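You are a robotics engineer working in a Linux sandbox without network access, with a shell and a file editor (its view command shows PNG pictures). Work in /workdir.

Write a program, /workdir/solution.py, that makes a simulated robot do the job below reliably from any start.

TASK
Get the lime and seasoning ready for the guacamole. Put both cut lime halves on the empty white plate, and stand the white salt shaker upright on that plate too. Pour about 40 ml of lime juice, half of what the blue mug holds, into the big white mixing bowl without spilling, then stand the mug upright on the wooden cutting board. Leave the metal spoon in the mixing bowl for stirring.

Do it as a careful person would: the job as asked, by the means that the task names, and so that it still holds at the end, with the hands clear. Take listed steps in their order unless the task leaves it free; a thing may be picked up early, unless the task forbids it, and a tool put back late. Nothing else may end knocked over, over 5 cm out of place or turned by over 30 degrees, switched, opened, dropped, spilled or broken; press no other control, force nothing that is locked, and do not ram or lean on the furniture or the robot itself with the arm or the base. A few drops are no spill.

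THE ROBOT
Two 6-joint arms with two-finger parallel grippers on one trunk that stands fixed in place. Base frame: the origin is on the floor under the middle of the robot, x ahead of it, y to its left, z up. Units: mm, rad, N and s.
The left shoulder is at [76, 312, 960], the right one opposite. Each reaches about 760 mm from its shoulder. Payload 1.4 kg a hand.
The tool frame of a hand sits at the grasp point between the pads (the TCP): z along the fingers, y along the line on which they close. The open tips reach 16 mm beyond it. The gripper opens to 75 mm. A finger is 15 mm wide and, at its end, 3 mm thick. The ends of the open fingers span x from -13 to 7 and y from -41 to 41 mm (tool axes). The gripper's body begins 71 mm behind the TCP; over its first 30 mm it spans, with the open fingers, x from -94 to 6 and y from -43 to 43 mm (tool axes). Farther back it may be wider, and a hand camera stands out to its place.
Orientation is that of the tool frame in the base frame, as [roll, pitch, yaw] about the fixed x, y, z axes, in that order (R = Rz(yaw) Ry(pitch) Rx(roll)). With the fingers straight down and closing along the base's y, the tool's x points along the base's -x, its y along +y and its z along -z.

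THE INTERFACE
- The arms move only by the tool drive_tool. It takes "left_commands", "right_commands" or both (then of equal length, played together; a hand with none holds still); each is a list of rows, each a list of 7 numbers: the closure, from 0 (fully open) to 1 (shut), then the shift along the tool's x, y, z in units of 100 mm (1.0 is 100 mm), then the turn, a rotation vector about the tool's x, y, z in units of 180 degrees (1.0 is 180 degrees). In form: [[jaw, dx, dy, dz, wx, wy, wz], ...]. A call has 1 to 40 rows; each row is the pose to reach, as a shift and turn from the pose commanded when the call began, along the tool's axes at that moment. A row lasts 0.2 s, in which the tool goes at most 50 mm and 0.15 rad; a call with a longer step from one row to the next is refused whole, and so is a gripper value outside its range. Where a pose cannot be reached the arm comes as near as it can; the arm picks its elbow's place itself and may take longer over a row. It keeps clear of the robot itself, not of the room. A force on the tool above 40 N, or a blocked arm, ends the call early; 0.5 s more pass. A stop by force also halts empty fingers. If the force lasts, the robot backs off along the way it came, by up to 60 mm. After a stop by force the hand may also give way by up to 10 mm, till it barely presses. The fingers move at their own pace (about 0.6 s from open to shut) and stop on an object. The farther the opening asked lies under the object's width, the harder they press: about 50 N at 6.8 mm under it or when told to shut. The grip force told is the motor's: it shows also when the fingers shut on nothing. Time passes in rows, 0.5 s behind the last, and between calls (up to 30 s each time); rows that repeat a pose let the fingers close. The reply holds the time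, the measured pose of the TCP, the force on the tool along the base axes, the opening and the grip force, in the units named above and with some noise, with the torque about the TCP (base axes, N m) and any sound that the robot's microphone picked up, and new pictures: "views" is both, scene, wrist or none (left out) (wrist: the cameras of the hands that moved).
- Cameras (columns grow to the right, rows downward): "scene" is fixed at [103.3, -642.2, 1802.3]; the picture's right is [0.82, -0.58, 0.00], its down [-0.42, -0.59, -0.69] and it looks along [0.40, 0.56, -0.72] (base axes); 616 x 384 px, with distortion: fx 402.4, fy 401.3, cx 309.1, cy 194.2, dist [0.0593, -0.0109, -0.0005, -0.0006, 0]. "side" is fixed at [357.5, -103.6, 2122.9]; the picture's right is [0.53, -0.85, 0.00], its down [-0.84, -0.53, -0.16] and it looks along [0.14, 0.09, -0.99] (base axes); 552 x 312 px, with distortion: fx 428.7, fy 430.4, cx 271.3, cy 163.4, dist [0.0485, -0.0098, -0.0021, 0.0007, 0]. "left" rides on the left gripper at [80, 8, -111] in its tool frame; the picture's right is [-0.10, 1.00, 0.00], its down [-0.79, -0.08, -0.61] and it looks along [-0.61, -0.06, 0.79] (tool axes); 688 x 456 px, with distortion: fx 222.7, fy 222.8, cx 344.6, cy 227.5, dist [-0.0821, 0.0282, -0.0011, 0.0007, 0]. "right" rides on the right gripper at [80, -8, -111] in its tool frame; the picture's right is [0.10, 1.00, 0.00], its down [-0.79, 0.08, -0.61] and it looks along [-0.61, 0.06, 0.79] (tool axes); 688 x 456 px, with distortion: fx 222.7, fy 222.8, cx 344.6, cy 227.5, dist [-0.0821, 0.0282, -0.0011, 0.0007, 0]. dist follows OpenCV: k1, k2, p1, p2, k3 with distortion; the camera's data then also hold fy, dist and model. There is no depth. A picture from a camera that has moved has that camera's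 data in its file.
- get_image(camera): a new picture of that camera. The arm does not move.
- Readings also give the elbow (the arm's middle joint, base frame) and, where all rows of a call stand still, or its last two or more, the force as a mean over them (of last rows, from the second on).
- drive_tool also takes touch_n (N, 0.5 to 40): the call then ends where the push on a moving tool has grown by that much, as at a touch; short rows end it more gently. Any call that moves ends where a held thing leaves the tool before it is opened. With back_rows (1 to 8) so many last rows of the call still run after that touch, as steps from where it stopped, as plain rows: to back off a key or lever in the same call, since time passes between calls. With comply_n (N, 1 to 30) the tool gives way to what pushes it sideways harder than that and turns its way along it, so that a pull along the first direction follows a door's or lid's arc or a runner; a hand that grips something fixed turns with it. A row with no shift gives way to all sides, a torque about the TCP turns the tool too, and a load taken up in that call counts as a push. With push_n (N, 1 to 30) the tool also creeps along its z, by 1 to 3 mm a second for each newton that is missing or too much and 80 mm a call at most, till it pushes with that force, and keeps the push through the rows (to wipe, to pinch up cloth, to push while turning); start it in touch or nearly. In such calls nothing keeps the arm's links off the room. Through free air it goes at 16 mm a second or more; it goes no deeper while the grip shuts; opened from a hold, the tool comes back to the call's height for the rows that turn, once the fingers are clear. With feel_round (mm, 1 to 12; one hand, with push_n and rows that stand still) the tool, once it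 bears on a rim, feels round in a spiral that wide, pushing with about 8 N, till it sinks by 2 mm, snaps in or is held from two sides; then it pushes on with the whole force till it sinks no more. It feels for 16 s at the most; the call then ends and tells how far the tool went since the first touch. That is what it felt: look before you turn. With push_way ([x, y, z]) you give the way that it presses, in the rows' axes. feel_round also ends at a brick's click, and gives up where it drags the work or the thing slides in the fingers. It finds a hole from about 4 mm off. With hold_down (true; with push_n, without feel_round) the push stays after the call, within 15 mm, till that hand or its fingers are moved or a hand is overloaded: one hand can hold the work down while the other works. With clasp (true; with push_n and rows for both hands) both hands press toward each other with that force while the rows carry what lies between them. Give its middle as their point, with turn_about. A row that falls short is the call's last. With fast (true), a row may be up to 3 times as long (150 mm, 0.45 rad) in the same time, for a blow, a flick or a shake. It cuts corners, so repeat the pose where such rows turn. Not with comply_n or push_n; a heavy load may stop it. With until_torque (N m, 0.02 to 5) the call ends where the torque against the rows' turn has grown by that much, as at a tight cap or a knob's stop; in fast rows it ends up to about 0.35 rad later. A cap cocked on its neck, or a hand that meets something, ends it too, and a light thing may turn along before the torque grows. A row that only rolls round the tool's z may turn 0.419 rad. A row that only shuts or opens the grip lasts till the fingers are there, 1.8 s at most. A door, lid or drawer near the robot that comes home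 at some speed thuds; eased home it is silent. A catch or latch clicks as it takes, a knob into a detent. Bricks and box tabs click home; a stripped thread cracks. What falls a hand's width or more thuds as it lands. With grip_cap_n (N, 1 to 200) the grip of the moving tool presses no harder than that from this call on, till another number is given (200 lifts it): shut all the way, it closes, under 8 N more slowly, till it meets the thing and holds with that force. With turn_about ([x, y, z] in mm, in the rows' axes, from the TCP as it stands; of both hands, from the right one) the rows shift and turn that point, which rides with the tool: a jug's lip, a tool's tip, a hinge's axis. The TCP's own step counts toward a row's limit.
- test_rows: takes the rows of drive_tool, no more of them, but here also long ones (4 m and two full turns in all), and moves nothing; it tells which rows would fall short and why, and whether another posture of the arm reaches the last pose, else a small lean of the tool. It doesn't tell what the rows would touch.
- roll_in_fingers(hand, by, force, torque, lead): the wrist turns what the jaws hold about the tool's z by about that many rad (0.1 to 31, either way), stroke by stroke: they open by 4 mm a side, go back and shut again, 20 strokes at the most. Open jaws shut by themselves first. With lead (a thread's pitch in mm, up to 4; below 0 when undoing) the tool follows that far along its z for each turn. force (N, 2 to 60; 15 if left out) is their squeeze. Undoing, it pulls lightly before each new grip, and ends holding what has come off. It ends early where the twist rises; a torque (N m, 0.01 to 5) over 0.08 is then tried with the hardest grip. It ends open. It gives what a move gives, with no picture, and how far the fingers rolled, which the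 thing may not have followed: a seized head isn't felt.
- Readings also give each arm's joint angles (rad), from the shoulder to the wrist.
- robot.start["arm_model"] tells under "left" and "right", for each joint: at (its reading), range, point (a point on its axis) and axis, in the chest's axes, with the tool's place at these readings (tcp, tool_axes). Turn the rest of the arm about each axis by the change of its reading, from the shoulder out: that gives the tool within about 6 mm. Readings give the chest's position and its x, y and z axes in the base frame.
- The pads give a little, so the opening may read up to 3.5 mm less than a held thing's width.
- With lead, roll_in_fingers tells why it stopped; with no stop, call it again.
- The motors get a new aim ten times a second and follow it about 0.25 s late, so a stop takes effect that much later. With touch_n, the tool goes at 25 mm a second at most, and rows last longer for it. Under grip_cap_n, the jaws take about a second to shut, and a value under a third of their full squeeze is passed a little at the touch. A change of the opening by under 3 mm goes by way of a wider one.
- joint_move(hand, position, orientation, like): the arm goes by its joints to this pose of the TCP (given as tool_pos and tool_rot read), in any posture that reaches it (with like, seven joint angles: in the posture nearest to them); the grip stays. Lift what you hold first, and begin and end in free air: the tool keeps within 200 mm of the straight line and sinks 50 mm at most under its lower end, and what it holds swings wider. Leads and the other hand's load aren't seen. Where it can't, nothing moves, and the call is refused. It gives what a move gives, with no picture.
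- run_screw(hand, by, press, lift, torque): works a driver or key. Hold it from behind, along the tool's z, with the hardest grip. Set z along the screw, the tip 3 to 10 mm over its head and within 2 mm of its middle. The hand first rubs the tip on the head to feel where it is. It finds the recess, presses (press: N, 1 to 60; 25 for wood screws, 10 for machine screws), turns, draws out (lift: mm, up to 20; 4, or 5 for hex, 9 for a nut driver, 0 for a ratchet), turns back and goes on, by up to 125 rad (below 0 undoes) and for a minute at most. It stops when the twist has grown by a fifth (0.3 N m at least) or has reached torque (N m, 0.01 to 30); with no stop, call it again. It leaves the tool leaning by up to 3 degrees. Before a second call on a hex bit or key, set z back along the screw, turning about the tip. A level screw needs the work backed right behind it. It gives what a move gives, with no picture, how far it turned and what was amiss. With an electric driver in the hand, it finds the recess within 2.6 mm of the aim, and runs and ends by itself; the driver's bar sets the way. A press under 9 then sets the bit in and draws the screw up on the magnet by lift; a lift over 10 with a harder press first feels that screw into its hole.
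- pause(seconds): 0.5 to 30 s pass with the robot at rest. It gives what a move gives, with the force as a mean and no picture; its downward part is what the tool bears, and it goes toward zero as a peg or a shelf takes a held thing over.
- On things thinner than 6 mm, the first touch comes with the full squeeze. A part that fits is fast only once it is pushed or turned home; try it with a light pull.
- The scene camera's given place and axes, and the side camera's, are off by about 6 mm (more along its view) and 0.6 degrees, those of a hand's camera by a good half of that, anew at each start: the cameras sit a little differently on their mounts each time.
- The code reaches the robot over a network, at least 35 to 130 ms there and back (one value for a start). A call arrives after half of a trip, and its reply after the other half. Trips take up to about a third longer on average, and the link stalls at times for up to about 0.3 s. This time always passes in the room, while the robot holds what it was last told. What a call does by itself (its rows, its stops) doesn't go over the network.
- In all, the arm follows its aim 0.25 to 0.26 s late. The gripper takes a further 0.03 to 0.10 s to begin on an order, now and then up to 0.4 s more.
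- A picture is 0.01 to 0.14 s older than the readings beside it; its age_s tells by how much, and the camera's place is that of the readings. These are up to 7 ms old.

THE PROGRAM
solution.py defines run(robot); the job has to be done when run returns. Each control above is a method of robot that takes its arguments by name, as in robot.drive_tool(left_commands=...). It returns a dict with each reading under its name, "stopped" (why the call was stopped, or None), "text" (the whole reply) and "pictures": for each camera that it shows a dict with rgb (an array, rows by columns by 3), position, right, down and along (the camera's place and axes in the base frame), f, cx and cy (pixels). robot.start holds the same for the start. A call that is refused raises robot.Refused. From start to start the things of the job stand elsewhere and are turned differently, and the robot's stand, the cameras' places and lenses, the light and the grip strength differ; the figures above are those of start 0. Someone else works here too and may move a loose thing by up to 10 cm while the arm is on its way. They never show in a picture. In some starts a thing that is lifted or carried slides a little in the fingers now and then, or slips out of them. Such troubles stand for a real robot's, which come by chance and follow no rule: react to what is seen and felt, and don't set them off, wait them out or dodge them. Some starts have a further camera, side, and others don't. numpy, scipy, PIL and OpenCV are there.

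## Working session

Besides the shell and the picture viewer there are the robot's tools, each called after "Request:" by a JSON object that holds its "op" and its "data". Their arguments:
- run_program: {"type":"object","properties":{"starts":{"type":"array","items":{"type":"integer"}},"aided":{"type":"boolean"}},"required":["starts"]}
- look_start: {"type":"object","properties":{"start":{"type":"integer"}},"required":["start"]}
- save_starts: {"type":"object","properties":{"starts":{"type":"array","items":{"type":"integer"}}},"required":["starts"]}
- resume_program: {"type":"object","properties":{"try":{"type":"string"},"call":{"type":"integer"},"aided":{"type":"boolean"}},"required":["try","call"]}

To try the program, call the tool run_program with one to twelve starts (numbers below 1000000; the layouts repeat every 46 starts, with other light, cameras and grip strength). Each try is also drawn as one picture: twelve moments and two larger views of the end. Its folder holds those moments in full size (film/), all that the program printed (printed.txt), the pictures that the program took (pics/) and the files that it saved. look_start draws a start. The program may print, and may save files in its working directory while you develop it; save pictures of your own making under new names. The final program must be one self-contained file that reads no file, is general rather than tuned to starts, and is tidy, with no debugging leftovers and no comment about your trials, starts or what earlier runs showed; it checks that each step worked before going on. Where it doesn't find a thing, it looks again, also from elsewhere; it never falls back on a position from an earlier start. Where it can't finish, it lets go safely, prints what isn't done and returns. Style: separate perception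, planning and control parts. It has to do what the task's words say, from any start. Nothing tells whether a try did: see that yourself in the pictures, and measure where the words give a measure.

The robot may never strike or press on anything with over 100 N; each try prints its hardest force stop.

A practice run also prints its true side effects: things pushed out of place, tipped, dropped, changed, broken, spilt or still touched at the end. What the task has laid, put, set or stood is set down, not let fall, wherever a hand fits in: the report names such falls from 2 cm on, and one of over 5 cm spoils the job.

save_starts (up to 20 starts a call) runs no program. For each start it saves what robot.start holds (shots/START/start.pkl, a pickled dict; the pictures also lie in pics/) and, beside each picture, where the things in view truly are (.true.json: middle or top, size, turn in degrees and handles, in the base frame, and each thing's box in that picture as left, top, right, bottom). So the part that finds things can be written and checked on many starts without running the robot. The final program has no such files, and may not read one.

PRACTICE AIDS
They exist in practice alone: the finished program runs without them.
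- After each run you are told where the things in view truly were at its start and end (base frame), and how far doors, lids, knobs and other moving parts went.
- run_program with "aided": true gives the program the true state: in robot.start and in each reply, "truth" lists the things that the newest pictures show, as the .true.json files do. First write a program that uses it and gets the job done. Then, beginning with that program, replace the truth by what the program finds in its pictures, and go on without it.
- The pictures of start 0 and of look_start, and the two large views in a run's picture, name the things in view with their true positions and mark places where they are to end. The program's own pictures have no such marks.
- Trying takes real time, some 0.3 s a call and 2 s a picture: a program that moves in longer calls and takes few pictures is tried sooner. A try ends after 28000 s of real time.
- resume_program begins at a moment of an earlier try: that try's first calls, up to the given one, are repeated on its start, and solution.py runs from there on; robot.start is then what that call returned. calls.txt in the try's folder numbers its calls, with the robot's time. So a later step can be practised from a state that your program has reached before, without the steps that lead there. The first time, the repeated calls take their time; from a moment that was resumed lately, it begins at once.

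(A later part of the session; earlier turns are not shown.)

```bash
cd /workdir && cat src/e_job.py
```

```text
# ======================================================================================
# THE JOB: each step is done, checked, and tried anew where the check fails
# ======================================================================================

SURE = 0.04  # the least sureness at which pictures confirm a thing
TRIES = 5
JUICE_TO_KEEP, JUICE_SLACK = 40.0, 8.0
# The mug's tilt at which it is still safe to carry, at which it is about to pour, and at which half is left.
CARRY_TILT, READY_TILT, HALF_TILT = 48 * DEG, 61 * DEG, 75.4 * DEG
ML_FOR_A_RAD = 4.3 / DEG


class Job:
    def __init__(self, robot):
        self.world = World()
        self.body = Body(robot, self.world)
        self.views = []
        self.last_seen = {}
        self.pour_tilt, self.poured, self.spoon_laid = HALF_TILT, False, False

    # ---- seeing

    def look(self, *cameras, at=()):
        """Take pictures. Search anew for the things looked at, and for others that have moved.

        Tell whether the pictures confirm all the things that were looked at.
        """
        world = self.world
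        for name in world.anchors:
            if name in at or world.holders[name]:
                world.unsettle(name)
        self.views = [self.body.picture(camera) for camera in cameras]
        sureness = world.absorb_all(self.views)
        doubted = [name for name, sure in sureness.items() if not world.holders[name]
                   and sure < (SURE if name in at else -0.15 if "scene" in cameras else -1)]
        if doubted:
            self.views += [self.body.picture(camera) for camera in self.body.cameras if camera not in cameras]
            for name in doubted:
                world.look_for(name, self.views, world.place(name), 130)
            sureness = world.absorb_all(self.views)
        return all(sureness[name] > SURE for name in at)

    def inspect(self, point, slant=30 * DEG, at=()):
        """Look down on a point with a hand's camera."""
        move = plan_look(self.world, point, slant)
        self.make_room(move.hand)
        self.travel(move.hand, move.tool)
        return self.look(move.hand, at=at)

    def survey(self):
        """Find the things that aren't known, from the parked hands and then from above the board."""
        world = self.world
        self.views = [self.body.picture(camera) for camera in (*self.body.cameras, *HANDS)]
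        for view in self.views[-2:]:
            if world.opening[view.name] > 70:
                world.calibrate_mount(view)
        missing = world.survey(self.views)
        for across in (0, -200, 200, -400):
            if missing and "board" in world.anchors:
                fixed = self.views[:len(self.body.cameras)]
                self.inspect(carry(world.pose("board"), [[0, across, BOARD_THICKNESS]])[0], 45 * DEG)
                self.views = fixed + self.views
                missing = world.survey(self.views)

    def lose(self, name):
        self.last_seen[name] = self.world.place(name)
        self.world.forget(name)

    def need(self, *names):
        """Find those of the things that aren't known: where they were last seen, and else anywhere."""
        world = self.world
        if all(name in world.anchors for name in names):
            return
        self.make_room(None)
        self.look(*self.body.cameras, *HANDS)
        for name in names:
            if name not in world.anchors and name in self.last_seen:
                world.look_for(name, self.views, self.last_seen[name], 220)
        if any(name not in world.anchors for name in names):
            self.survey()
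        for name in names:
            if name not in world.anchors:
                raise Trouble(f"the {name} can't be found")

    # ---- moving

    def rise(self):
        """Bring the hands up from wherever they hang, and park them."""
        for hand in HANDS:
            tool = self.world.tool(hand)
            if tool[2, 3] < BOARD_TOP + 60:
                options = hand_pose([tool[0, 3] - 10, tool[1, 3], BOARD_TOP + 60], 0.0, np.arange(10, 60, 5) * DEG)
                slack = self.world.arm(hand).solve(options)[1]
                self.body.slide(hand, options[np.argmax(np.minimum(slack, 5))], 35)
            self.body.slide(hand, PARKED[hand], 35)

    def travel(self, hand, tool):
        self.body.follow(hand, Planner(self.world, hand).route(tool), 22 if self.world.load_of(hand) else 34)
        self.body.settle(hand, tool, 8.0, 2)

    def slide(self, hand, tool, pace, tolerance):
        self.body.slide(hand, tool, pace, keep_bias=True)
        self.body.settle(hand, tool, tolerance)

    def park(self, hand):
        if np.linalg.norm(self.world.tool(hand)[:3, 3] - PARKED[hand][:3, 3]) > 40:
            self.travel(hand, PARKED[hand])

    def make_room(self, hand):
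        for other in HANDS:
            if other != hand and not self.world.load_of(other):
                self.park(other)

    # ---- taking and setting down

    def approach(self, name, hand, tool):
        """Bring the open fingers round a thing, looking twice on the way."""
        world, planned = self.world, self.world.pose(name)
        self.make_room(hand)
        self.body.open(hand, GRIPS[kind_of(name)].opening)
        self.travel(hand, backed_off(tool, HOVER))
        for cameras, distance, tolerance in (((hand, "scene"), 25, 3.0), ((hand,), 0, 1.5)):
            if not self.look(*cameras, at=[name]):
                self.lose(name)
                raise Trouble(f"the {name} isn't where it was")
            moved = twist_between(planned, world.pose(name)) * ([1, 1, 1, 0, 0, not shape_of(name).round])
            aim = nudged(planned, moved) @ inverse(planned) @ tool
            miss = twist_between(tool, aim)
            if np.linalg.norm(miss[:3]) > 14 or np.linalg.norm(miss[3:]) > 15 * DEG:
                raise Moved(f"the {name} has moved")
            self.slide(hand, backed_off(aim, distance), 12, tolerance)

    def take(self, name, move):
        world, body, hand, grip = self.world, self.body, move.hand, GRIPS[kind_of(name)]
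        self.approach(name, hand, move.tool)
        if grip.press:
            body.slide(hand, shift(-grip.press * UP) @ world.tool(hand), 4, keep_bias=True)
        width = body.squeeze(hand, grip.force)
        if not grip.widths[0] < width < grip.widths[1]:
            raise Trouble(f"the fingers shut to {width:.0f} mm on the {name}")
        tool = world.tool(hand)
        world.put_in_hand(name, hand, inverse(tool) @ world.pose(name))
        body.weight[hand] = shape_of(name).weight
        body.slide(hand, lifted(tool, HOVER), 14)
        body.weigh(hand)
        body.settle(hand, lifted(tool, HOVER), 8.0, 1)
        self.look(hand)

    def aim_at(self, name, goal):
        """What the goal tells for the held thing as it is held now."""
        world = self.world
        aim, cost = goal(Planner(world, world.holders[name]), name, world.in_hand(name))
        if not np.isfinite(cost):
            raise Trouble(f"there is no place for the {name} in reach")
        return aim

    def lower(self, name, goal, *support):
        """Bring a held thing to its goal, looking twice on the way; tell its pose there."""
        world, hand = self.world, self.world.holders[name]
        for count in range(4):
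            pose = self.aim_at(name, goal)
            hover = lifted(pose @ inverse(world.in_hand(name)), HOVER)
            if count and np.linalg.norm(twist_between(world.tool(hand), hover) * [1, 1, 1, 150, 150, 150]) < 35:
                break
            self.travel(hand, hover)
            if not self.look(hand, "scene", at=support):
                raise Trouble(f"the {support[0]} isn't under the {name}")
        self.slide(hand, lifted(pose @ inverse(world.in_hand(name)), 20), 12, 3.0)
        self.look(hand)
        tool = pose @ inverse(world.in_hand(name))
        self.body.slide(hand, shift(-2 * UP) @ tool, 6, keep_bias=True)
        self.body.settle(hand, tool, 3.0, 2)
        self.body.unload(hand)
        return pose

    def set_down(self, name, goal, *support):
        hand = self.world.holders[name]
        self.world.put(name, self.lower(name, goal, *support), 4.0)
        self.withdraw(hand, GRIPS[kind_of(name)].release)
        if not self.look(hand, at=[name]):
            self.lose(name)
            raise Trouble(f"the {name} isn't where it was set down")

    def withdraw(self, hand, opening):
        self.body.weight[hand] = 0.0
        self.body.open(hand, opening)
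        self.body.slide(hand, backed_off(self.world.tool(hand), HOVER), 14)

    def fetch(self, name, goal):
        """Take a thing in a way that suits the goal, setting it down on the way where that helps."""
        if self.world.holders[name]:
            self.set_down(name, onto_board)
        for _ in range(4):
            move = plan_move(self.world, name, goal)
            self.take(name, move)
            if move.goal is goal:
                return
            self.set_down(name, move.goal)
        raise Trouble(f"no good hold on the {name} was found")

    # ---- the steps

    def get_ready(self):
        self.rise()
        self.survey()
        self.need("board")

    def put_on_plate(self, name):
        self.need("plate", name)
        if not on_plate(self.world, name):
            self.fetch(name, onto_plate)
            self.set_down(name, onto_plate, "plate")

    def tilt_mug(self, pour, tilt, pace, tolerance):
        world, hand = self.world, self.world.holders["mug"]
        self.slide(hand, pour.pose(tilt) @ inverse(world.in_hand("mug")), pace, tolerance)

    def pour(self):
        world, body = self.world, self.body
        self.need("bowl", "mug")
        self.fetch("mug", over_bowl)
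        hand = world.holders["mug"]
        for _ in range(3):
            pour, bowl = self.aim_at("mug", over_bowl), world.place("bowl")
            self.travel(hand, pour.pose(CARRY_TILT) @ inverse(world.in_hand("mug")))
            if self.look(hand, "scene", at=["bowl"]) and np.linalg.norm(world.place("bowl") - bowl) < 10:
                break
        else:
            raise Trouble("the bowl isn't under the mug")
        self.tilt_mug(pour, READY_TILT, 8, 3.0)
        self.look(hand, *body.cameras)
        try:
            self.tilt_mug(pour, self.pour_tilt - 2 * DEG, 2.5, 10.0)
            for _ in range(4):
                short = self.pour_tilt - tilt_of(world.pose("mug"))
                if short > 0.25 * DEG:
                    lip = shift(carry(pour.pose(self.pour_tilt), [MUG_HEIGHT * UP])[0]) @ spin(2, pour.way)
                    body.slide(hand, lip @ spin(1, short) @ inverse(lip) @ world.tool(hand), 2.5, keep_bias=True)
            self.poured = True
            body.wait(1.0)
        finally:
            self.tilt_mug(pour, CARRY_TILT, 10, 10.0)

    def stand_mug(self):
        self.need("mug")
        if not self.world.holders["mug"] and not self.mug_stands():
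            self.fetch("mug", onto_board)
        if self.world.holders["mug"]:
            self.set_down("mug", onto_board)

    def lay_spoon(self):
        world = self.world
        self.need("bowl", "spoon")
        if not world.holders["spoon"]:
            self.inspect(carry(world.pose("spoon"), [SPOON_NECK])[0], at=["spoon"])
        self.fetch("spoon", into_bowl)
        hand = world.holders["spoon"]
        self.lower("spoon", into_bowl, "bowl")
        self.lose("spoon")
        self.withdraw(hand, GRIPS["spoon"].release)
        self.spoon_laid = True

    # ---- what is done

    def mug_stands(self):
        world = self.world
        return "mug" in world.anchors and not world.holders["mug"] and world.on_board(world.place("mug"), 35)

    def steps(self):
        """The steps in their order: what each is for, whether that holds now, and how it is done."""
        world = self.world
        limes = sorted(LIMES, key=lambda name: world.place(name)[0] if name in world.anchors else np.inf)
        return [*((f"the {name} on the plate", on_plate(world, name), partial(self.put_on_plate, name))
                  for name in (*limes, "salt")),
                ("half of the juice in the bowl", self.poured, self.pour),
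                ("the mug on the board", self.poured and self.mug_stands(), self.stand_mug),
                ("the spoon in the bowl", self.spoon_laid, self.lay_spoon)]

    def review(self):
        """Clear the hands away, and see whether all is still in its place."""
        self.make_room(None)
        self.look(*self.body.cameras, *HANDS)

    # ---- coping

    def recover(self):
        """Get the hands out of whatever went wrong, and look how things stand."""
        world, body = self.world, self.body
        for hand in HANDS:
            if world.load_of(hand) and not body.holds(hand):
                self.lose(world.load_of(hand))
            if not world.load_of(hand) and (body.closure[hand] == 1 or world.tool(hand)[2, 3] < BOARD_TOP + 100):
                self.withdraw(hand, min(world.opening[hand] + 25, FULL_OPENING))
        self.look(*body.cameras)

    def attempt(self, step):
        for count in range(TRIES):
            try:
                if count:
                    self.recover()
                return step()
            except Trouble as trouble:
                print("Trouble:", trouble)
        raise Trouble("too many tries have failed")

    def put_away(self):
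        for hand in HANDS:
            if self.world.load_of(hand):
                self.set_down(self.world.load_of(hand), onto_board)
        self.make_room(None)

    def work(self):
        self.attempt(self.get_ready)
        for _ in range(16):
            if all(holds for _, holds, _ in self.steps()):
                self.attempt(self.review)
            left = [step for _, holds, step in self.steps() if not holds]
            if not left:
                return
            self.attempt(left[0])
        raise Trouble("things don't stay in their places")


def run(robot):
    job = Job(robot)
    try:
        job.work()
        print("All is done.")
    except Trouble as trouble:
        print("Giving up:", trouble)
        with contextlib.suppress(Trouble):
            job.attempt(job.put_away)
        print("Not done:", "; ".join(purpose for purpose, holds, _ in job.steps() if not holds))
```

```bash
cd /workdir && cat src/b_perception.py
```

```text
# ======================================================================================
# PERCEPTION: outlines of the shapes are matched to colour edges; one Kalman filter holds
# the things' poses together with the errors of the arms and of the cameras
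# ======================================================================================

# Weights of log red, green and blue, and the values that count as "not" and "quite" that colour.
COLOURS = {"wood": ((1, -1, 0), 0.1, 0.45), "white": ((-1, 0, 1), -0.75, -0.15), "blue": ((-1, 0, 1), -0.7, 0.3),
           "green": ((-2, 3, -1), 0.1, 0.8), "metal": ((-1, 1, 0), -0.5, -0.05), "dark": ((-2, -0.5, 1.5), -7, -3)}
ARM_SPREAD = np.r_[np.array([0.5, 0.8, 0.8, 4, 2, 1.5]) * DEG, 10, 6, 6, np.array([0.4, 0.6, 0.3]) * DEG]
PLAY_SPREAD = np.r_[1.2, 1.2, 1.2, np.full(3, 0.3 * DEG)]
MOUNT_SPREAD = np.r_[2.3, 2.3, 4.5, np.full(3, 0.3 * DEG)]
FIXED_SPREAD = np.r_[6, 6, 12, np.full(3, 0.6 * DEG)]
SLIP_SPREAD = np.r_[2.5, 1.5, 2.5, np.array([2, 5, 2]) * DEG]
COMPASS = np.arange(-180, 180, 4) * DEG
# The evidence needed to call a thing found; 1 is a whole, clear outline in one picture.
FOUND = {"board": 0.2, "bowl": 0.3, "plate": 0.2, "mug": 0.3, "salt": 0.35, "lime": 0.4, "spoon": 0.3}


def sample(image, pixels):
    """The image's values at pixels [rows, columns, 2]."""
    pixels = np.float32(pixels)
    parts = [cv2.remap(image, pixels[i:i + 30000], None, cv2.INTER_LINEAR, borderMode=cv2.BORDER_REPLICATE)
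             for i in range(0, len(pixels), 30000)]
    return np.concatenate(parts)


def grid(middle, half, step):
    xs, ys = (np.arange(m - h, m + h + 1, step) for m, h in zip(middle, half))
    return np.stack(np.meshgrid(xs, ys, [0.0]), -1).reshape(-1, 3)


def camera_pose(picture):
    left, _, right = np.linalg.svd(np.c_[picture["right"], picture["down"], picture["along"]])
    pose = shift(picture["position"])
    pose[:3, :3] = left @ right
    return pose


class View:
    """One picture: its lens, its colour maps, and what is known to stand in front of what."""

    def __init__(self, name, picture):
        self.name = name
        self.given = camera_pose(picture)
        self.pose = self.given
        self.focal = np.array([picture["f"], picture.get("fy", picture["f"])])
        self.centre = np.array([picture["cx"], picture["cy"]])
        self.distortion = np.array(picture.get("dist", np.zeros(5)), float)
        self.rgb = cv2.GaussianBlur(np.float32(picture["rgb"]), (0, 0), 0.7)
        self.size = np.array(self.rgb.shape[1::-1])
        logs = np.log(self.rgb + 6)
        self.maps = {colour: np.clip((logs @ np.float32(weights) - low) / (high - low), 0, 1)
                     for colour, (weights, low, high) in COLOURS.items()}
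        self.depth = self.paint = None

    @property
    def eye(self):
        return self.pose[:3, 3]

    def project(self, points):
        """Pixels of points; those beside or behind the camera fall outside the picture."""
        local = (points - self.eye) @ self.pose[:3, :3]
        ahead = np.maximum(local[..., 2], np.hypot(local[..., 0], local[..., 1]) / 2.4 + 1e-9)
        x, y = local[..., 0] / ahead, local[..., 1] / ahead
        k1, k2, p1, p2, k3 = self.distortion
        r = x * x + y * y
        gain = 1 + r * (k1 + r * (k2 + r * k3))
        bent = [x * gain + 2 * p1 * x * y + p2 * (r + 2 * x * x), y * gain + p1 * (r + 2 * y * y) + 2 * p2 * x * y]
        return np.stack(bent, -1) * self.focal + self.centre

    def rays(self, pixels):
        """The directions in which the camera sees these pixels."""
        lens = np.array([[self.focal[0], 0, self.centre[0]], [0, self.focal[1], self.centre[1]], [0, 0, 1]])
        flat = cv2.undistortPoints(np.float64(pixels)[:, None], lens, self.distortion)[:, 0]
        return np.c_[flat, np.ones(len(flat))] @ self.pose[:3, :3].T

    def trace(self, points, normals):
        """Pixels of points, and the pixels that they move for each mm along their normals."""
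        pixels = self.project(points)
        return pixels, (self.project(points + 0.1 * normals) - pixels) * 10

    def outline(self, solid, pose, gap):
        """The outline of a solid at a pose, in the base frame, with points gap pixels apart."""
        points, normals = solid.outline(carry(inverse(pose), [self.eye])[0], gap / self.focal[0])
        return carry(pose, points), normals @ pose[:3, :3].T

    def cover(self, solids, spheres):
        """Draw (solid, pose, colour) and the arms' spheres into a depth picture."""
        drawn = [(np.linalg.norm(carry(pose, [solid.middle]) - self.eye) * (colour != "dark") + 1e4 * flat,
                  self.project(self.outline(solid, pose, 5)[0]), list(COLOURS).index(colour))
                 for solid, pose, colour, flat in solids]
        for centre, radius in ((sphere[:3], sphere[3]) for sphere in spheres):
            distance = np.linalg.norm(centre - self.eye)
            across = unit(np.cross(centre - self.eye, [0.3, 0.5, 0.8]))
            rim = ring(radius + 6, 0, 0, 10)[:, :2] @ [across, np.cross(unit(centre - self.eye), across)]
            if (centre - self.eye) @ self.pose[:3, 2] > 0:
                drawn.append((distance, self.project(centre + rim), list(COLOURS).index("dark")))
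        self.depth = np.full(self.rgb.shape[:2], 1e5, np.float32)
        self.paint = np.full(self.rgb.shape[:2], 255, np.uint8)
        for distance, polygon, paint in sorted(drawn, key=lambda item: -item[0]):
            if len(polygon) > 2:
                polygon = [np.rint(polygon).astype(np.int32)]
                cv2.fillPoly(self.depth, polygon, float(distance))
                cv2.fillPoly(self.paint, polygon, paint)
        self.depth = cv2.erode(self.depth, np.ones((5, 5), np.uint8))

    def cells(self, pixels):
        index = np.clip(np.rint(pixels), 0, self.size - 1).astype(int)
        return index[..., 1], index[..., 0]

    def shows(self, pixels, distance):
        """Whether these pixels are in the picture with nothing known nearer than the distance."""
        inside = np.all((pixels > 4) & (pixels < self.size - 5), -1)
        return inside & (self.depth[self.cells(pixels)] > distance - 1)

    def shows_edge(self, pixels, steps, distance, colour):
        """As shows, and with another colour behind the edge."""
        behind = self.paint[self.cells(pixels + 3 * unit(steps))]
        return self.shows(pixels, distance) & (behind != list(COLOURS).index(colour))

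    def contrast(self, colour, pixels, steps, inward, outward):
        """How much more of the colour lies so many mm inside these edge points than outside."""
        scale = np.maximum(np.linalg.norm(steps, axis=-1, keepdims=True), 1e-6)
        inner = sample(self.maps[colour], pixels - steps * np.maximum(inward, 1.0 / scale))
        outer = sample(self.maps[colour], pixels + steps * np.maximum(outward, 2.0 / scale))
        return np.clip(inner - outer, -0.2, 0.4)

    def find_edges(self, colour, pixels, ways, windows):
        """Pixels along each way to the edge where the colour ends, and the size of that step."""
        far = int(np.ceil(windows.max()))
        offsets = np.arange(-far, far + 1.0)
        line = sample(self.maps[colour], pixels[:, None] + np.arange(-far - 3, far + 4.0)[:, None] * ways[:, None])
        steps = cv2.filter2D(line, -1, np.float32([[1, 1, 1, 0, -1, -1, -1]]) / 3)[:, 3:-3]
        merit = np.minimum(steps, 0.5 + 0.1 * steps) * np.exp(-0.5 * (offsets / windows[:, None]) ** 2)
        best = np.where(np.abs(offsets) <= windows[:, None], merit, -1).argmax(1)
        fine = np.arange(-2.5, 2.6, 0.5)
        line = sample(self.rgb, pixels[:, None] + (offsets[best, None] + fine)[..., None] * ways[:, None])
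        slope = np.linalg.norm(line[:, 2:] - line[:, :-2], axis=2)
        slope = np.maximum(slope - 0.7 * slope.max(1, keepdims=True), 0) + 1e-9
        return offsets[best] + slope @ fine[1:-1] / slope.sum(1), steps[np.arange(len(best)), best]


@dataclass
class Marks:
    """Outline points of one thing in one picture."""
    name: str
    colour: str
    points: np.ndarray
    normals: np.ndarray
    share: float  # the part of the whole outline that they are
    motion: np.ndarray  # how each moves, relative to the camera, with the filter's state


def motion_of(points, pose, slope):
    """How points of a body move with the state, given how its pose does."""
    return slope[None, :3] + np.cross(slope[3:].T[None], (points - pose[:3, 3])[:, None]).swapaxes(1, 2)


class World:
    """What is known about the things, the arms and the cameras."""

    def __init__(self):
        self.slots, self.mean, self.cov = {}, np.zeros(0), np.zeros((0, 0))
        self.anchors, self.holders = {}, {}
        self.read, self.opening, self.mounts = {}, {}, {}
        self.handle_votes = np.zeros(len(COMPASS))
        self.random = np.random.default_rng(0)
        for hand in HANDS:
            self.reset(hand + " arm", ARM_SPREAD)
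            self.reset(hand + " play", PLAY_SPREAD)
            self.reset(hand, MOUNT_SPREAD)
        for camera in ("scene", "side"):
            self.reset(camera, FIXED_SPREAD)

    # ---- the state

    def reset(self, name, spread):
        if name not in self.slots:
            self.slots[name] = np.arange(len(spread)) + len(self.mean)
            self.mean, self.cov = np.pad(self.mean, (0, len(spread))), np.pad(self.cov, (0, len(spread)))
        slot = self.slots[name]
        self.mean[slot] = self.cov[slot] = self.cov[:, slot] = 0
        self.loosen(name, spread)

    def loosen(self, name, spread):
        slot = self.slots[name]
        self.cov[slot, slot] += np.square(spread)

    def note_arm(self, hand, pose, opening):
        """New readings; the play of the joints is forgotten with the way gone."""
        if hand in self.read:
            moved = twist_between(self.read[hand], pose)
            kept = np.exp(-(np.linalg.norm(moved[:3]) + 200 * np.linalg.norm(moved[3:])) / 300)
            slot = self.slots[hand + " play"]
            self.mean[slot] *= kept
            self.cov[slot] *= kept
            self.cov[:, slot] *= kept
            self.loosen(hand + " play", PLAY_SPREAD * np.sqrt(1 - kept**2))
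        self.read[hand], self.opening[hand] = pose, opening

    def put(self, name, pose, spread):
        """The thing rests about here."""
        turn = 0.0 if shape_of(name).round else min(spread, 8.0) * DEG
        self.anchors[name], self.holders[name] = shift(pose[:3, 3]) @ spin(2, bearing(pose[:3, 0])), None
        self.reset(name, [spread, spread, 0.3, 0, 0, turn])
        if name == "mug":
            self.handle_votes = 0.1 * np.cos(COMPASS - bearing(pose[:3, 0]))

    def put_in_hand(self, name, hand, pose_in_hand):
        self.anchors[name], self.holders[name] = pose_in_hand, hand
        self.reset(name, SLIP_SPREAD)

    def unsettle(self, name):
        """Allow for a thing having been nudged, or having slid in the fingers."""
        turn = 0.0 if shape_of(name).round or name == "board" else 2 * DEG
        self.loosen(name, SLIP_SPREAD if self.holders[name] else [3, 3, 0, 0, 0, turn])

    def forget(self, name):
        self.anchors.pop(name, None)
        self.holders.pop(name, None)

    def load_of(self, hand):
        return next((name for name, holder in self.holders.items() if holder == hand), None)

    # ---- poses that follow from the state

    def arm(self, hand, state=None):
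        state = self.mean if state is None else state
        return Arm(hand, state[self.slots[hand + " arm"]], state[self.slots[hand + " play"]])

    def tool(self, hand, state=None):
        return self.arm(hand, state).true_pose(self.read[hand])

    def angles(self, hand):
        return self.arm(hand).true_angles(self.read[hand])

    def spheres(self, hand):
        return np.vstack(arm_spheres(hand, self.arm(hand).frames(self.angles(hand)), self.opening[hand]))

    def in_hand(self, name, state=None):
        return nudged(self.anchors[name], (self.mean if state is None else state)[self.slots[name]])

    def pose(self, name, state=None):
        hand = self.holders[name]
        return self.tool(hand, state) @ self.in_hand(name, state) if hand else self.in_hand(name, state)

    def place(self, name):
        return self.pose(name)[:3, 3]

    def camera(self, view, state=None):
        error = nudged(np.eye(4), (self.mean if state is None else state)[self.slots[view.name]])
        if view.name in HANDS:
            return self.tool(view.name, state) @ self.mounts[view.name] @ error
        return view.given @ error

    def slope(self, pose_of, slots, hand):
        """The twist of a pose for each unit of the state."""
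        slope, here = np.zeros((6, len(self.mean))), pose_of(self.mean)
        slots = slots + ([hand + " arm", hand + " play"] if hand in HANDS else [])
        for i in np.concatenate([self.slots[name] for name in slots]):
            state = self.mean.copy()
            state[i] += 1e-4
            slope[:, i] = twist_between(here, pose_of(state)) / 1e-4
        return slope

    def on_board(self, places, inset=0.0):
        local = carry(inverse(self.pose("board")), np.reshape(places, (-1, 3)))
        return np.all(np.abs(local[:, :2]) < BOARD_HALF - inset, 1).reshape(np.shape(places)[:-1])

    def grounded(self, places, thing):
        """These places at the height of whatever would carry the thing there."""
        places = np.array(places, float)
        places[..., 2] = np.where(self.on_board(places), BOARD_TOP, COUNTER_TOP)
        for name in ("plate", "bowl"):
            if name in self.anchors and name != thing:
                inside = np.linalg.norm((places - self.place(name))[..., :2], axis=-1) < 90
                places[..., 2] = np.where(inside, self.place(name)[2] + PLATE_FLOOR, places[..., 2])
        return places

    # ---- pictures

    def prepare(self, view, without=None):
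        """Set the picture's camera pose and what hides what in it, without one thing or solid."""
        view.pose = self.camera(view)
        solids = [(solid, self.pose(name), shape_of(name).colour, name == "plate")
                  for name in self.anchors if name not in ("board", without)
                  for solid in shape_of(name).solids if solid is not without]
        spheres = []
        for hand in HANDS:
            tool = self.tool(hand)
            solids += [(solid, tool, "dark", False) for solid in PALM_SOLIDS if hand == view.name]
            solids += [(solid, tool @ shift([0, side * self.opening[hand] / 2, 0]), "dark", False)
                       for side, solid in FINGER_SOLIDS.items() if hand == view.name]
            if hand != view.name:
                spheres += list(self.spheres(hand))
        view.cover(solids, spheres)

    def thing_marks(self, view, slopes):
        marks = []
        for name in self.anchors:
            shape, pose = shape_of(name), self.pose(name)
            parts, count = [], 1e-9
            for solid in shape.solids:
                points, normals = view.outline(solid, pose, 8 if name == "board" else 3)
                distance = np.linalg.norm(carry(pose, [solid.middle]) - view.eye)
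                distance += {"board": 2e4, "plate": 1e4}.get(name, 0)
                keep = view.shows_edge(*view.trace(points, normals), distance, shape.colour)
                parts.append(np.c_[points, normals][keep])
                count += len(points)
            parts = np.vstack(parts)
            if len(parts) >= 5:
                points, normals = np.hsplit(parts[::1 + len(parts) // 100], 2)
                motion = motion_of(points, pose, slopes[name]) - motion_of(points, view.pose, slopes["camera"])
                marks.append(Marks(name, shape.colour, points, normals, len(parts) / count, motion))
        return marks

    def finger_marks(self, view, slopes):
        tool, points, normals = self.tool(view.name), [], []
        for side, (k, (start, end)) in itertools.product((-1, 1), enumerate(FINGER_EDGES)):
            line = carry(tool, (beads(start, end, 3.0)[1:, :3] + [0, self.opening[view.name] / 2, 0]) * [1, side, 1])
            normal = unit(np.cross(line - view.eye, line[-1] - line[0]))
            points.append(line)
            normals.append(normal * np.sign(normal @ tool[:3, 1] * side * (1 if k < 2 else -1))[:, None])
        points, normals = np.vstack(points), np.vstack(normals)
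        motion = motion_of(points, tool, slopes["tool"]) - motion_of(points, view.pose, slopes["camera"])
        return [Marks("fingers", "dark", points, normals, 1.0, motion)]

    def rough_fit(self, view, marks):
        """Try many states that the filter deems possible; go to the one that fits best."""
        values, vectors = np.linalg.eigh(self.cov)
        root = vectors * np.sqrt(np.maximum(values, 0))
        thinned = [(m, slice(None, None, 1 + len(m.points) // 30)) for m in marks]
        traces = [view.trace(m.points[k], m.normals[k]) for m, k in thinned]
        doubt = np.vstack([np.einsum("ni,nij->nj", m.normals[k], m.motion[k]) @ root
                           * np.linalg.norm(steps, axis=1)[:, None] for (m, k), (_, steps) in zip(thinned, traces)])
        _, sizes, ways = np.linalg.svd(doubt / np.sqrt(len(doubt)), full_matrices=False)
        if sizes[0] < 2.0:
            return
        ways, best = ways[:6] @ root.T, np.zeros(len(sizes[:6]))
        for width, count in ((1.2, 2500), (0.4, 800), (0.15, 400)):
            blur = np.clip(width * sizes[0] / 4, 2.0, 7.0)
            scatter = np.minimum(1.2, width * sizes[0] / np.maximum(sizes[:6], 1e-6))
            tries = best + np.r_[[0 * best], self.random.normal(size=(count, len(best))) * scatter]
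            merit = -0.15 * np.sum(tries**2, 1)
            for (m, k), (_, steps) in zip(thinned, traces):
                pixels = view.project(m.points[k] + np.einsum("nij,sj->sni", m.motion[k] @ ways.T, tries))
                merit += view.contrast(m.colour, pixels, unit(steps), blur, blur).sum(1)
            best = tries[merit.argmax()]
        self.mean = self.mean + best @ ways

    def fine_fit(self, view, marks_of, slopes, prior):
        """Pull the outlines onto the edges; tell for each thing how much shows and how well it fits."""
        fits, cov = {}, self.cov
        for turn, (pixel_window, window) in enumerate(((9, 6), (7, 4), (5, 3), (3, 2), (3, 2))):
            if turn % 2 == 0:
                self.prepare(view)
            view.pose = self.camera(view)
            rows, misses, scales, widths, weights = [], [], [], [], []
            for m in marks_of(view, slopes):
                pixels, steps = view.trace(m.points, m.normals)
                scale = np.linalg.norm(steps, axis=1)
                width = np.clip(window * scale, pixel_window, 2.5 * pixel_window)
                miss, step = view.find_edges(m.colour, pixels, unit(steps), width)
                clear = step > 0.1
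                fits[m.name] = (m.share, np.mean(clear & (np.abs(miss) < np.maximum(1.5, 1.8 * scale))))
                trusted = turn < 3 or fits[m.name][1] > 0.35
                rows.append(np.einsum("ni,nij->nj", m.normals, m.motion) * scale[:, None])
                misses.append(miss)
                widths.append(width / 3)
                weights.append(trusted * clear * min(1, 30 / len(miss)) / (1.2**2 + (0.8 * scale) ** 2))
            if not rows:
                break
            rows, misses, widths, weights = (np.concatenate(a) for a in (rows, misses, widths, weights))
            start = self.mean
            for _ in range(4):
                weight = weights / (1 + ((misses - rows @ (self.mean - start)) / widths) ** 2) ** 2
                cov = np.linalg.solve(np.eye(len(prior)) + self.cov @ (rows.T * weight) @ rows, self.cov)
                self.mean = prior + cov @ (rows.T * weight) @ (misses + rows @ (start - prior))
        self.cov = (cov + cov.T) / 2
        self.prepare(view)
        return fits

    def absorb(self, view):
        """Update all that is known by a picture that was taken with the arms where they are."""
        slopes = {name: self.slope(lambda state: self.pose(name, state), [name], self.holders[name])
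                  for name in self.anchors}
        slopes["camera"] = self.slope(lambda state: self.camera(view, state), [view.name], view.name)
        prior = self.mean
        self.prepare(view)
        marks = self.thing_marks(view, slopes)
        if marks:
            self.rough_fit(view, marks)
        fits = self.fine_fit(view, self.thing_marks, slopes, prior)
        if "mug" in fits and fits["mug"][1] > 0.4 and not self.holders["mug"]:
            self.vote_on_handle(view)
        return fits

    def absorb_all(self, views):
        """Absorb pictures; tell for each thing how surely they show it (above 0) or its absence."""
        sureness = dict.fromkeys(self.anchors, 0.0)
        for view in views:
            for name, (share, fit) in self.absorb(view).items():
                sureness[name] += share * (fit - 0.4)
        return sureness

    def vote_on_handle(self, view):
        """Turn the mug to where the pictures so far show its handle, or could be hiding it."""
        self.prepare(view, without=MUG_EAR)
        poses = shift(self.place("mug")) @ spin(2, COMPASS)
        self.handle_votes = 0.9 * self.handle_votes + self.evidence("mug", [MUG_EAR], poses, [view], 2.5)
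        turn = wrap(COMPASS[self.handle_votes.argmax()] - bearing(self.pose("mug")[:3, 0]))
        if abs(turn) > 12 * DEG:
            self.anchors["mug"] = self.anchors["mug"] @ spin(2, turn)
            self.loosen("mug", [0, 0, 0, 0, 0, 8 * DEG])
        self.prepare(view)

    def calibrate_mount(self, view):
        """Find how a hand's camera sits on its mount from the outline of the open fingers."""
        slopes = {"tool": self.slope(lambda state: self.tool(view.name, state), [], view.name),
                  "camera": self.slope(lambda state: self.camera(view, state), [view.name], view.name)}
        self.fine_fit(view, self.finger_marks, slopes, self.mean)

    # ---- searching

    def evidence(self, name, solids, poses, views, slack):
        """For each pose, the sum over the views of how well the outline fits, to within slack mm."""
        colour, total = shape_of(name).colour, np.zeros(len(poses))
        for view in views:
            eyes = carry(inverse(poses), [view.eye])[:, 0]
            merit, count = np.zeros(len(poses)), np.full(len(poses), 1e-9)
            groups = np.unique(np.rint(unit(eyes) * 5) @ [1, 11, 121], return_inverse=True)[1]
            for solid, group in itertools.product(solids, range(groups.max() + 1)):
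                members = np.flatnonzero(groups == group)
                eye = eyes[members].mean(0)
                size = np.ptp(solid.corners, axis=0)
                points, normals = solid.outline(eye, np.linalg.norm(size) / np.linalg.norm(eye - solid.middle) / 14)
                if len(points) < 3:
                    continue
                turned = normals @ np.swapaxes(poses[members, :3, :3], 1, 2)
                pixels, steps = view.trace(carry(poses[members], points), turned)
                distance = np.linalg.norm(eyes[members] - solid.middle, axis=1)[:, None]
                seen = view.shows_edge(pixels, steps, distance + 2e4 * (name in ("board", "plate")), colour)
                contrast = view.contrast(colour, pixels, steps, min(slack, size[1] / 4), slack + 1)
                merit[members] += np.sum(seen * (contrast - 0.08), 1) / 0.32
                count[members] += len(points)
            total += merit / count
        return total

    def search(self, name, places, views, step, turns=(0.0,)):
        """The best pose of the thing with its foot near one of these places, and the evidence for it."""
        shape = shape_of(name)
        for view in views:
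            self.prepare(view, without=name)
        poses = (shift(places)[:, None] @ spin(2, np.array(turns))).reshape(-1, 4, 4)
        merit = self.evidence(name, shape.solids[:1], poses, views, step * 0.7)
        best = poses[np.argsort(-merit)[:40]]
        if len(shape.solids) > 1:
            best = (best[:, None] @ spin(2, COMPASS)).reshape(-1, 4, 4)
        merit = self.evidence(name, shape.solids, best, views, step * 0.6)
        return best[merit.argmax()], merit.max()

    def vacant(self, name, places):
        """Those of the places where no other small thing stands."""
        keep = np.ones(len(places), bool)
        for other in self.anchors:
            if other != name and other not in ("board", "plate") and not self.holders[other]:
                apart = np.linalg.norm((places - self.place(other))[:, :2], axis=1)
                keep &= apart > FOOTPRINT[kind_of(other)] + FOOTPRINT[kind_of(name)] - 10
        return places[keep]

    def look_for(self, name, views, near=None, radius=None):
        """Search a thing near a place, or wherever it may stand; tell whether it was found."""
        step = {"board": 14.0, "plate": 8.0, "bowl": 7.0}.get(name, 5.0)
        turns = {"board": np.arange(-30, 31, 5), "spoon": np.arange(0, 180, 45)}.get(name, np.zeros(1)) * DEG
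        if near is not None:
            places = grid(near, (radius, radius), step)
            places = places[np.linalg.norm((places - near)[:, :2], axis=1) < radius]
        elif name == "board":
            places = grid((620, 100), (250, 600), step)
        else:
            places = grid(self.place("board"), BOARD_HALF + ((40, 380) if name == "plate" else 20), step)
        if name in ("board", "plate"):
            places[:, 2] = COUNTER_TOP
            places = places if name == "board" else places[~self.on_board(places, -40)]
        else:
            places = self.vacant(name, self.grounded(places, name))
        pose, merit = self.search(name, places, views, step, turns)
        if merit > FOUND[kind_of(name)]:
            self.put(name, pose, 25.0 if len(views) == 1 else 10.0)
        return merit > FOUND[kind_of(name)]

    def juice(self, view):
        """The ml in the mug by the level that best fits a picture of its inside, and how well it fits."""
        view.pose, pose = self.camera(view), self.pose("mug")
        mouth = grid((0, 0), (33, 33), 0.7)
        pixels = view.project(carry(pose, mouth[np.linalg.norm(mouth, axis=1) < 33] + MUG_HEIGHT * UP))
        colours, rays = sample(view.rgb, pixels[:, None])[:, 0], view.rays(pixels)
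        yellow = (colours[:, 1] - colours[:, 2]) / (colours[:, 1] + 6)
        cubes = np.vstack([grid((0, 0), (36, 36), 1.0) + height * UP for height in np.arange(0.5, MUG_HEIGHT)])
        heights = np.sort(carry(pose, cubes[within_mug(cubes)])[:, 2])
        amounts, fits = np.arange(2, 130, 1), []
        for height in heights[amounts * 1000]:
            wet = within_mug(carry(inverse(pose), view.eye + rays * (height - view.eye[2]) / rays[:, 2:]))
            fits.append(np.corrcoef(wet, yellow)[0, 1] if 0.03 < wet.mean() < 0.97 else 0.0)
        return np.mean(amounts[fits > max(fits) - 0.004]), max(fits)

    def survey(self, views):
        """Find all things that aren't known yet, the big ones first; tell which are still missing."""
        fixed = [view for view in views if view.name not in HANDS]
        for view in fixed:
            if "board" in self.anchors or self.look_for("board", [view]):
                for name in ("bowl", "mug"):
                    if name not in self.anchors:
                        self.look_for(name, [view])
                self.absorb(view)
        if "board" in self.anchors:
            for view in views[len(fixed):]:
                self.absorb(view)
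            for name in THINGS:
                if name not in self.anchors:
                    self.look_for(name, views)
            for view in views:
                self.absorb(view)
        return [name for name in THINGS if name not in self.anchors]
```

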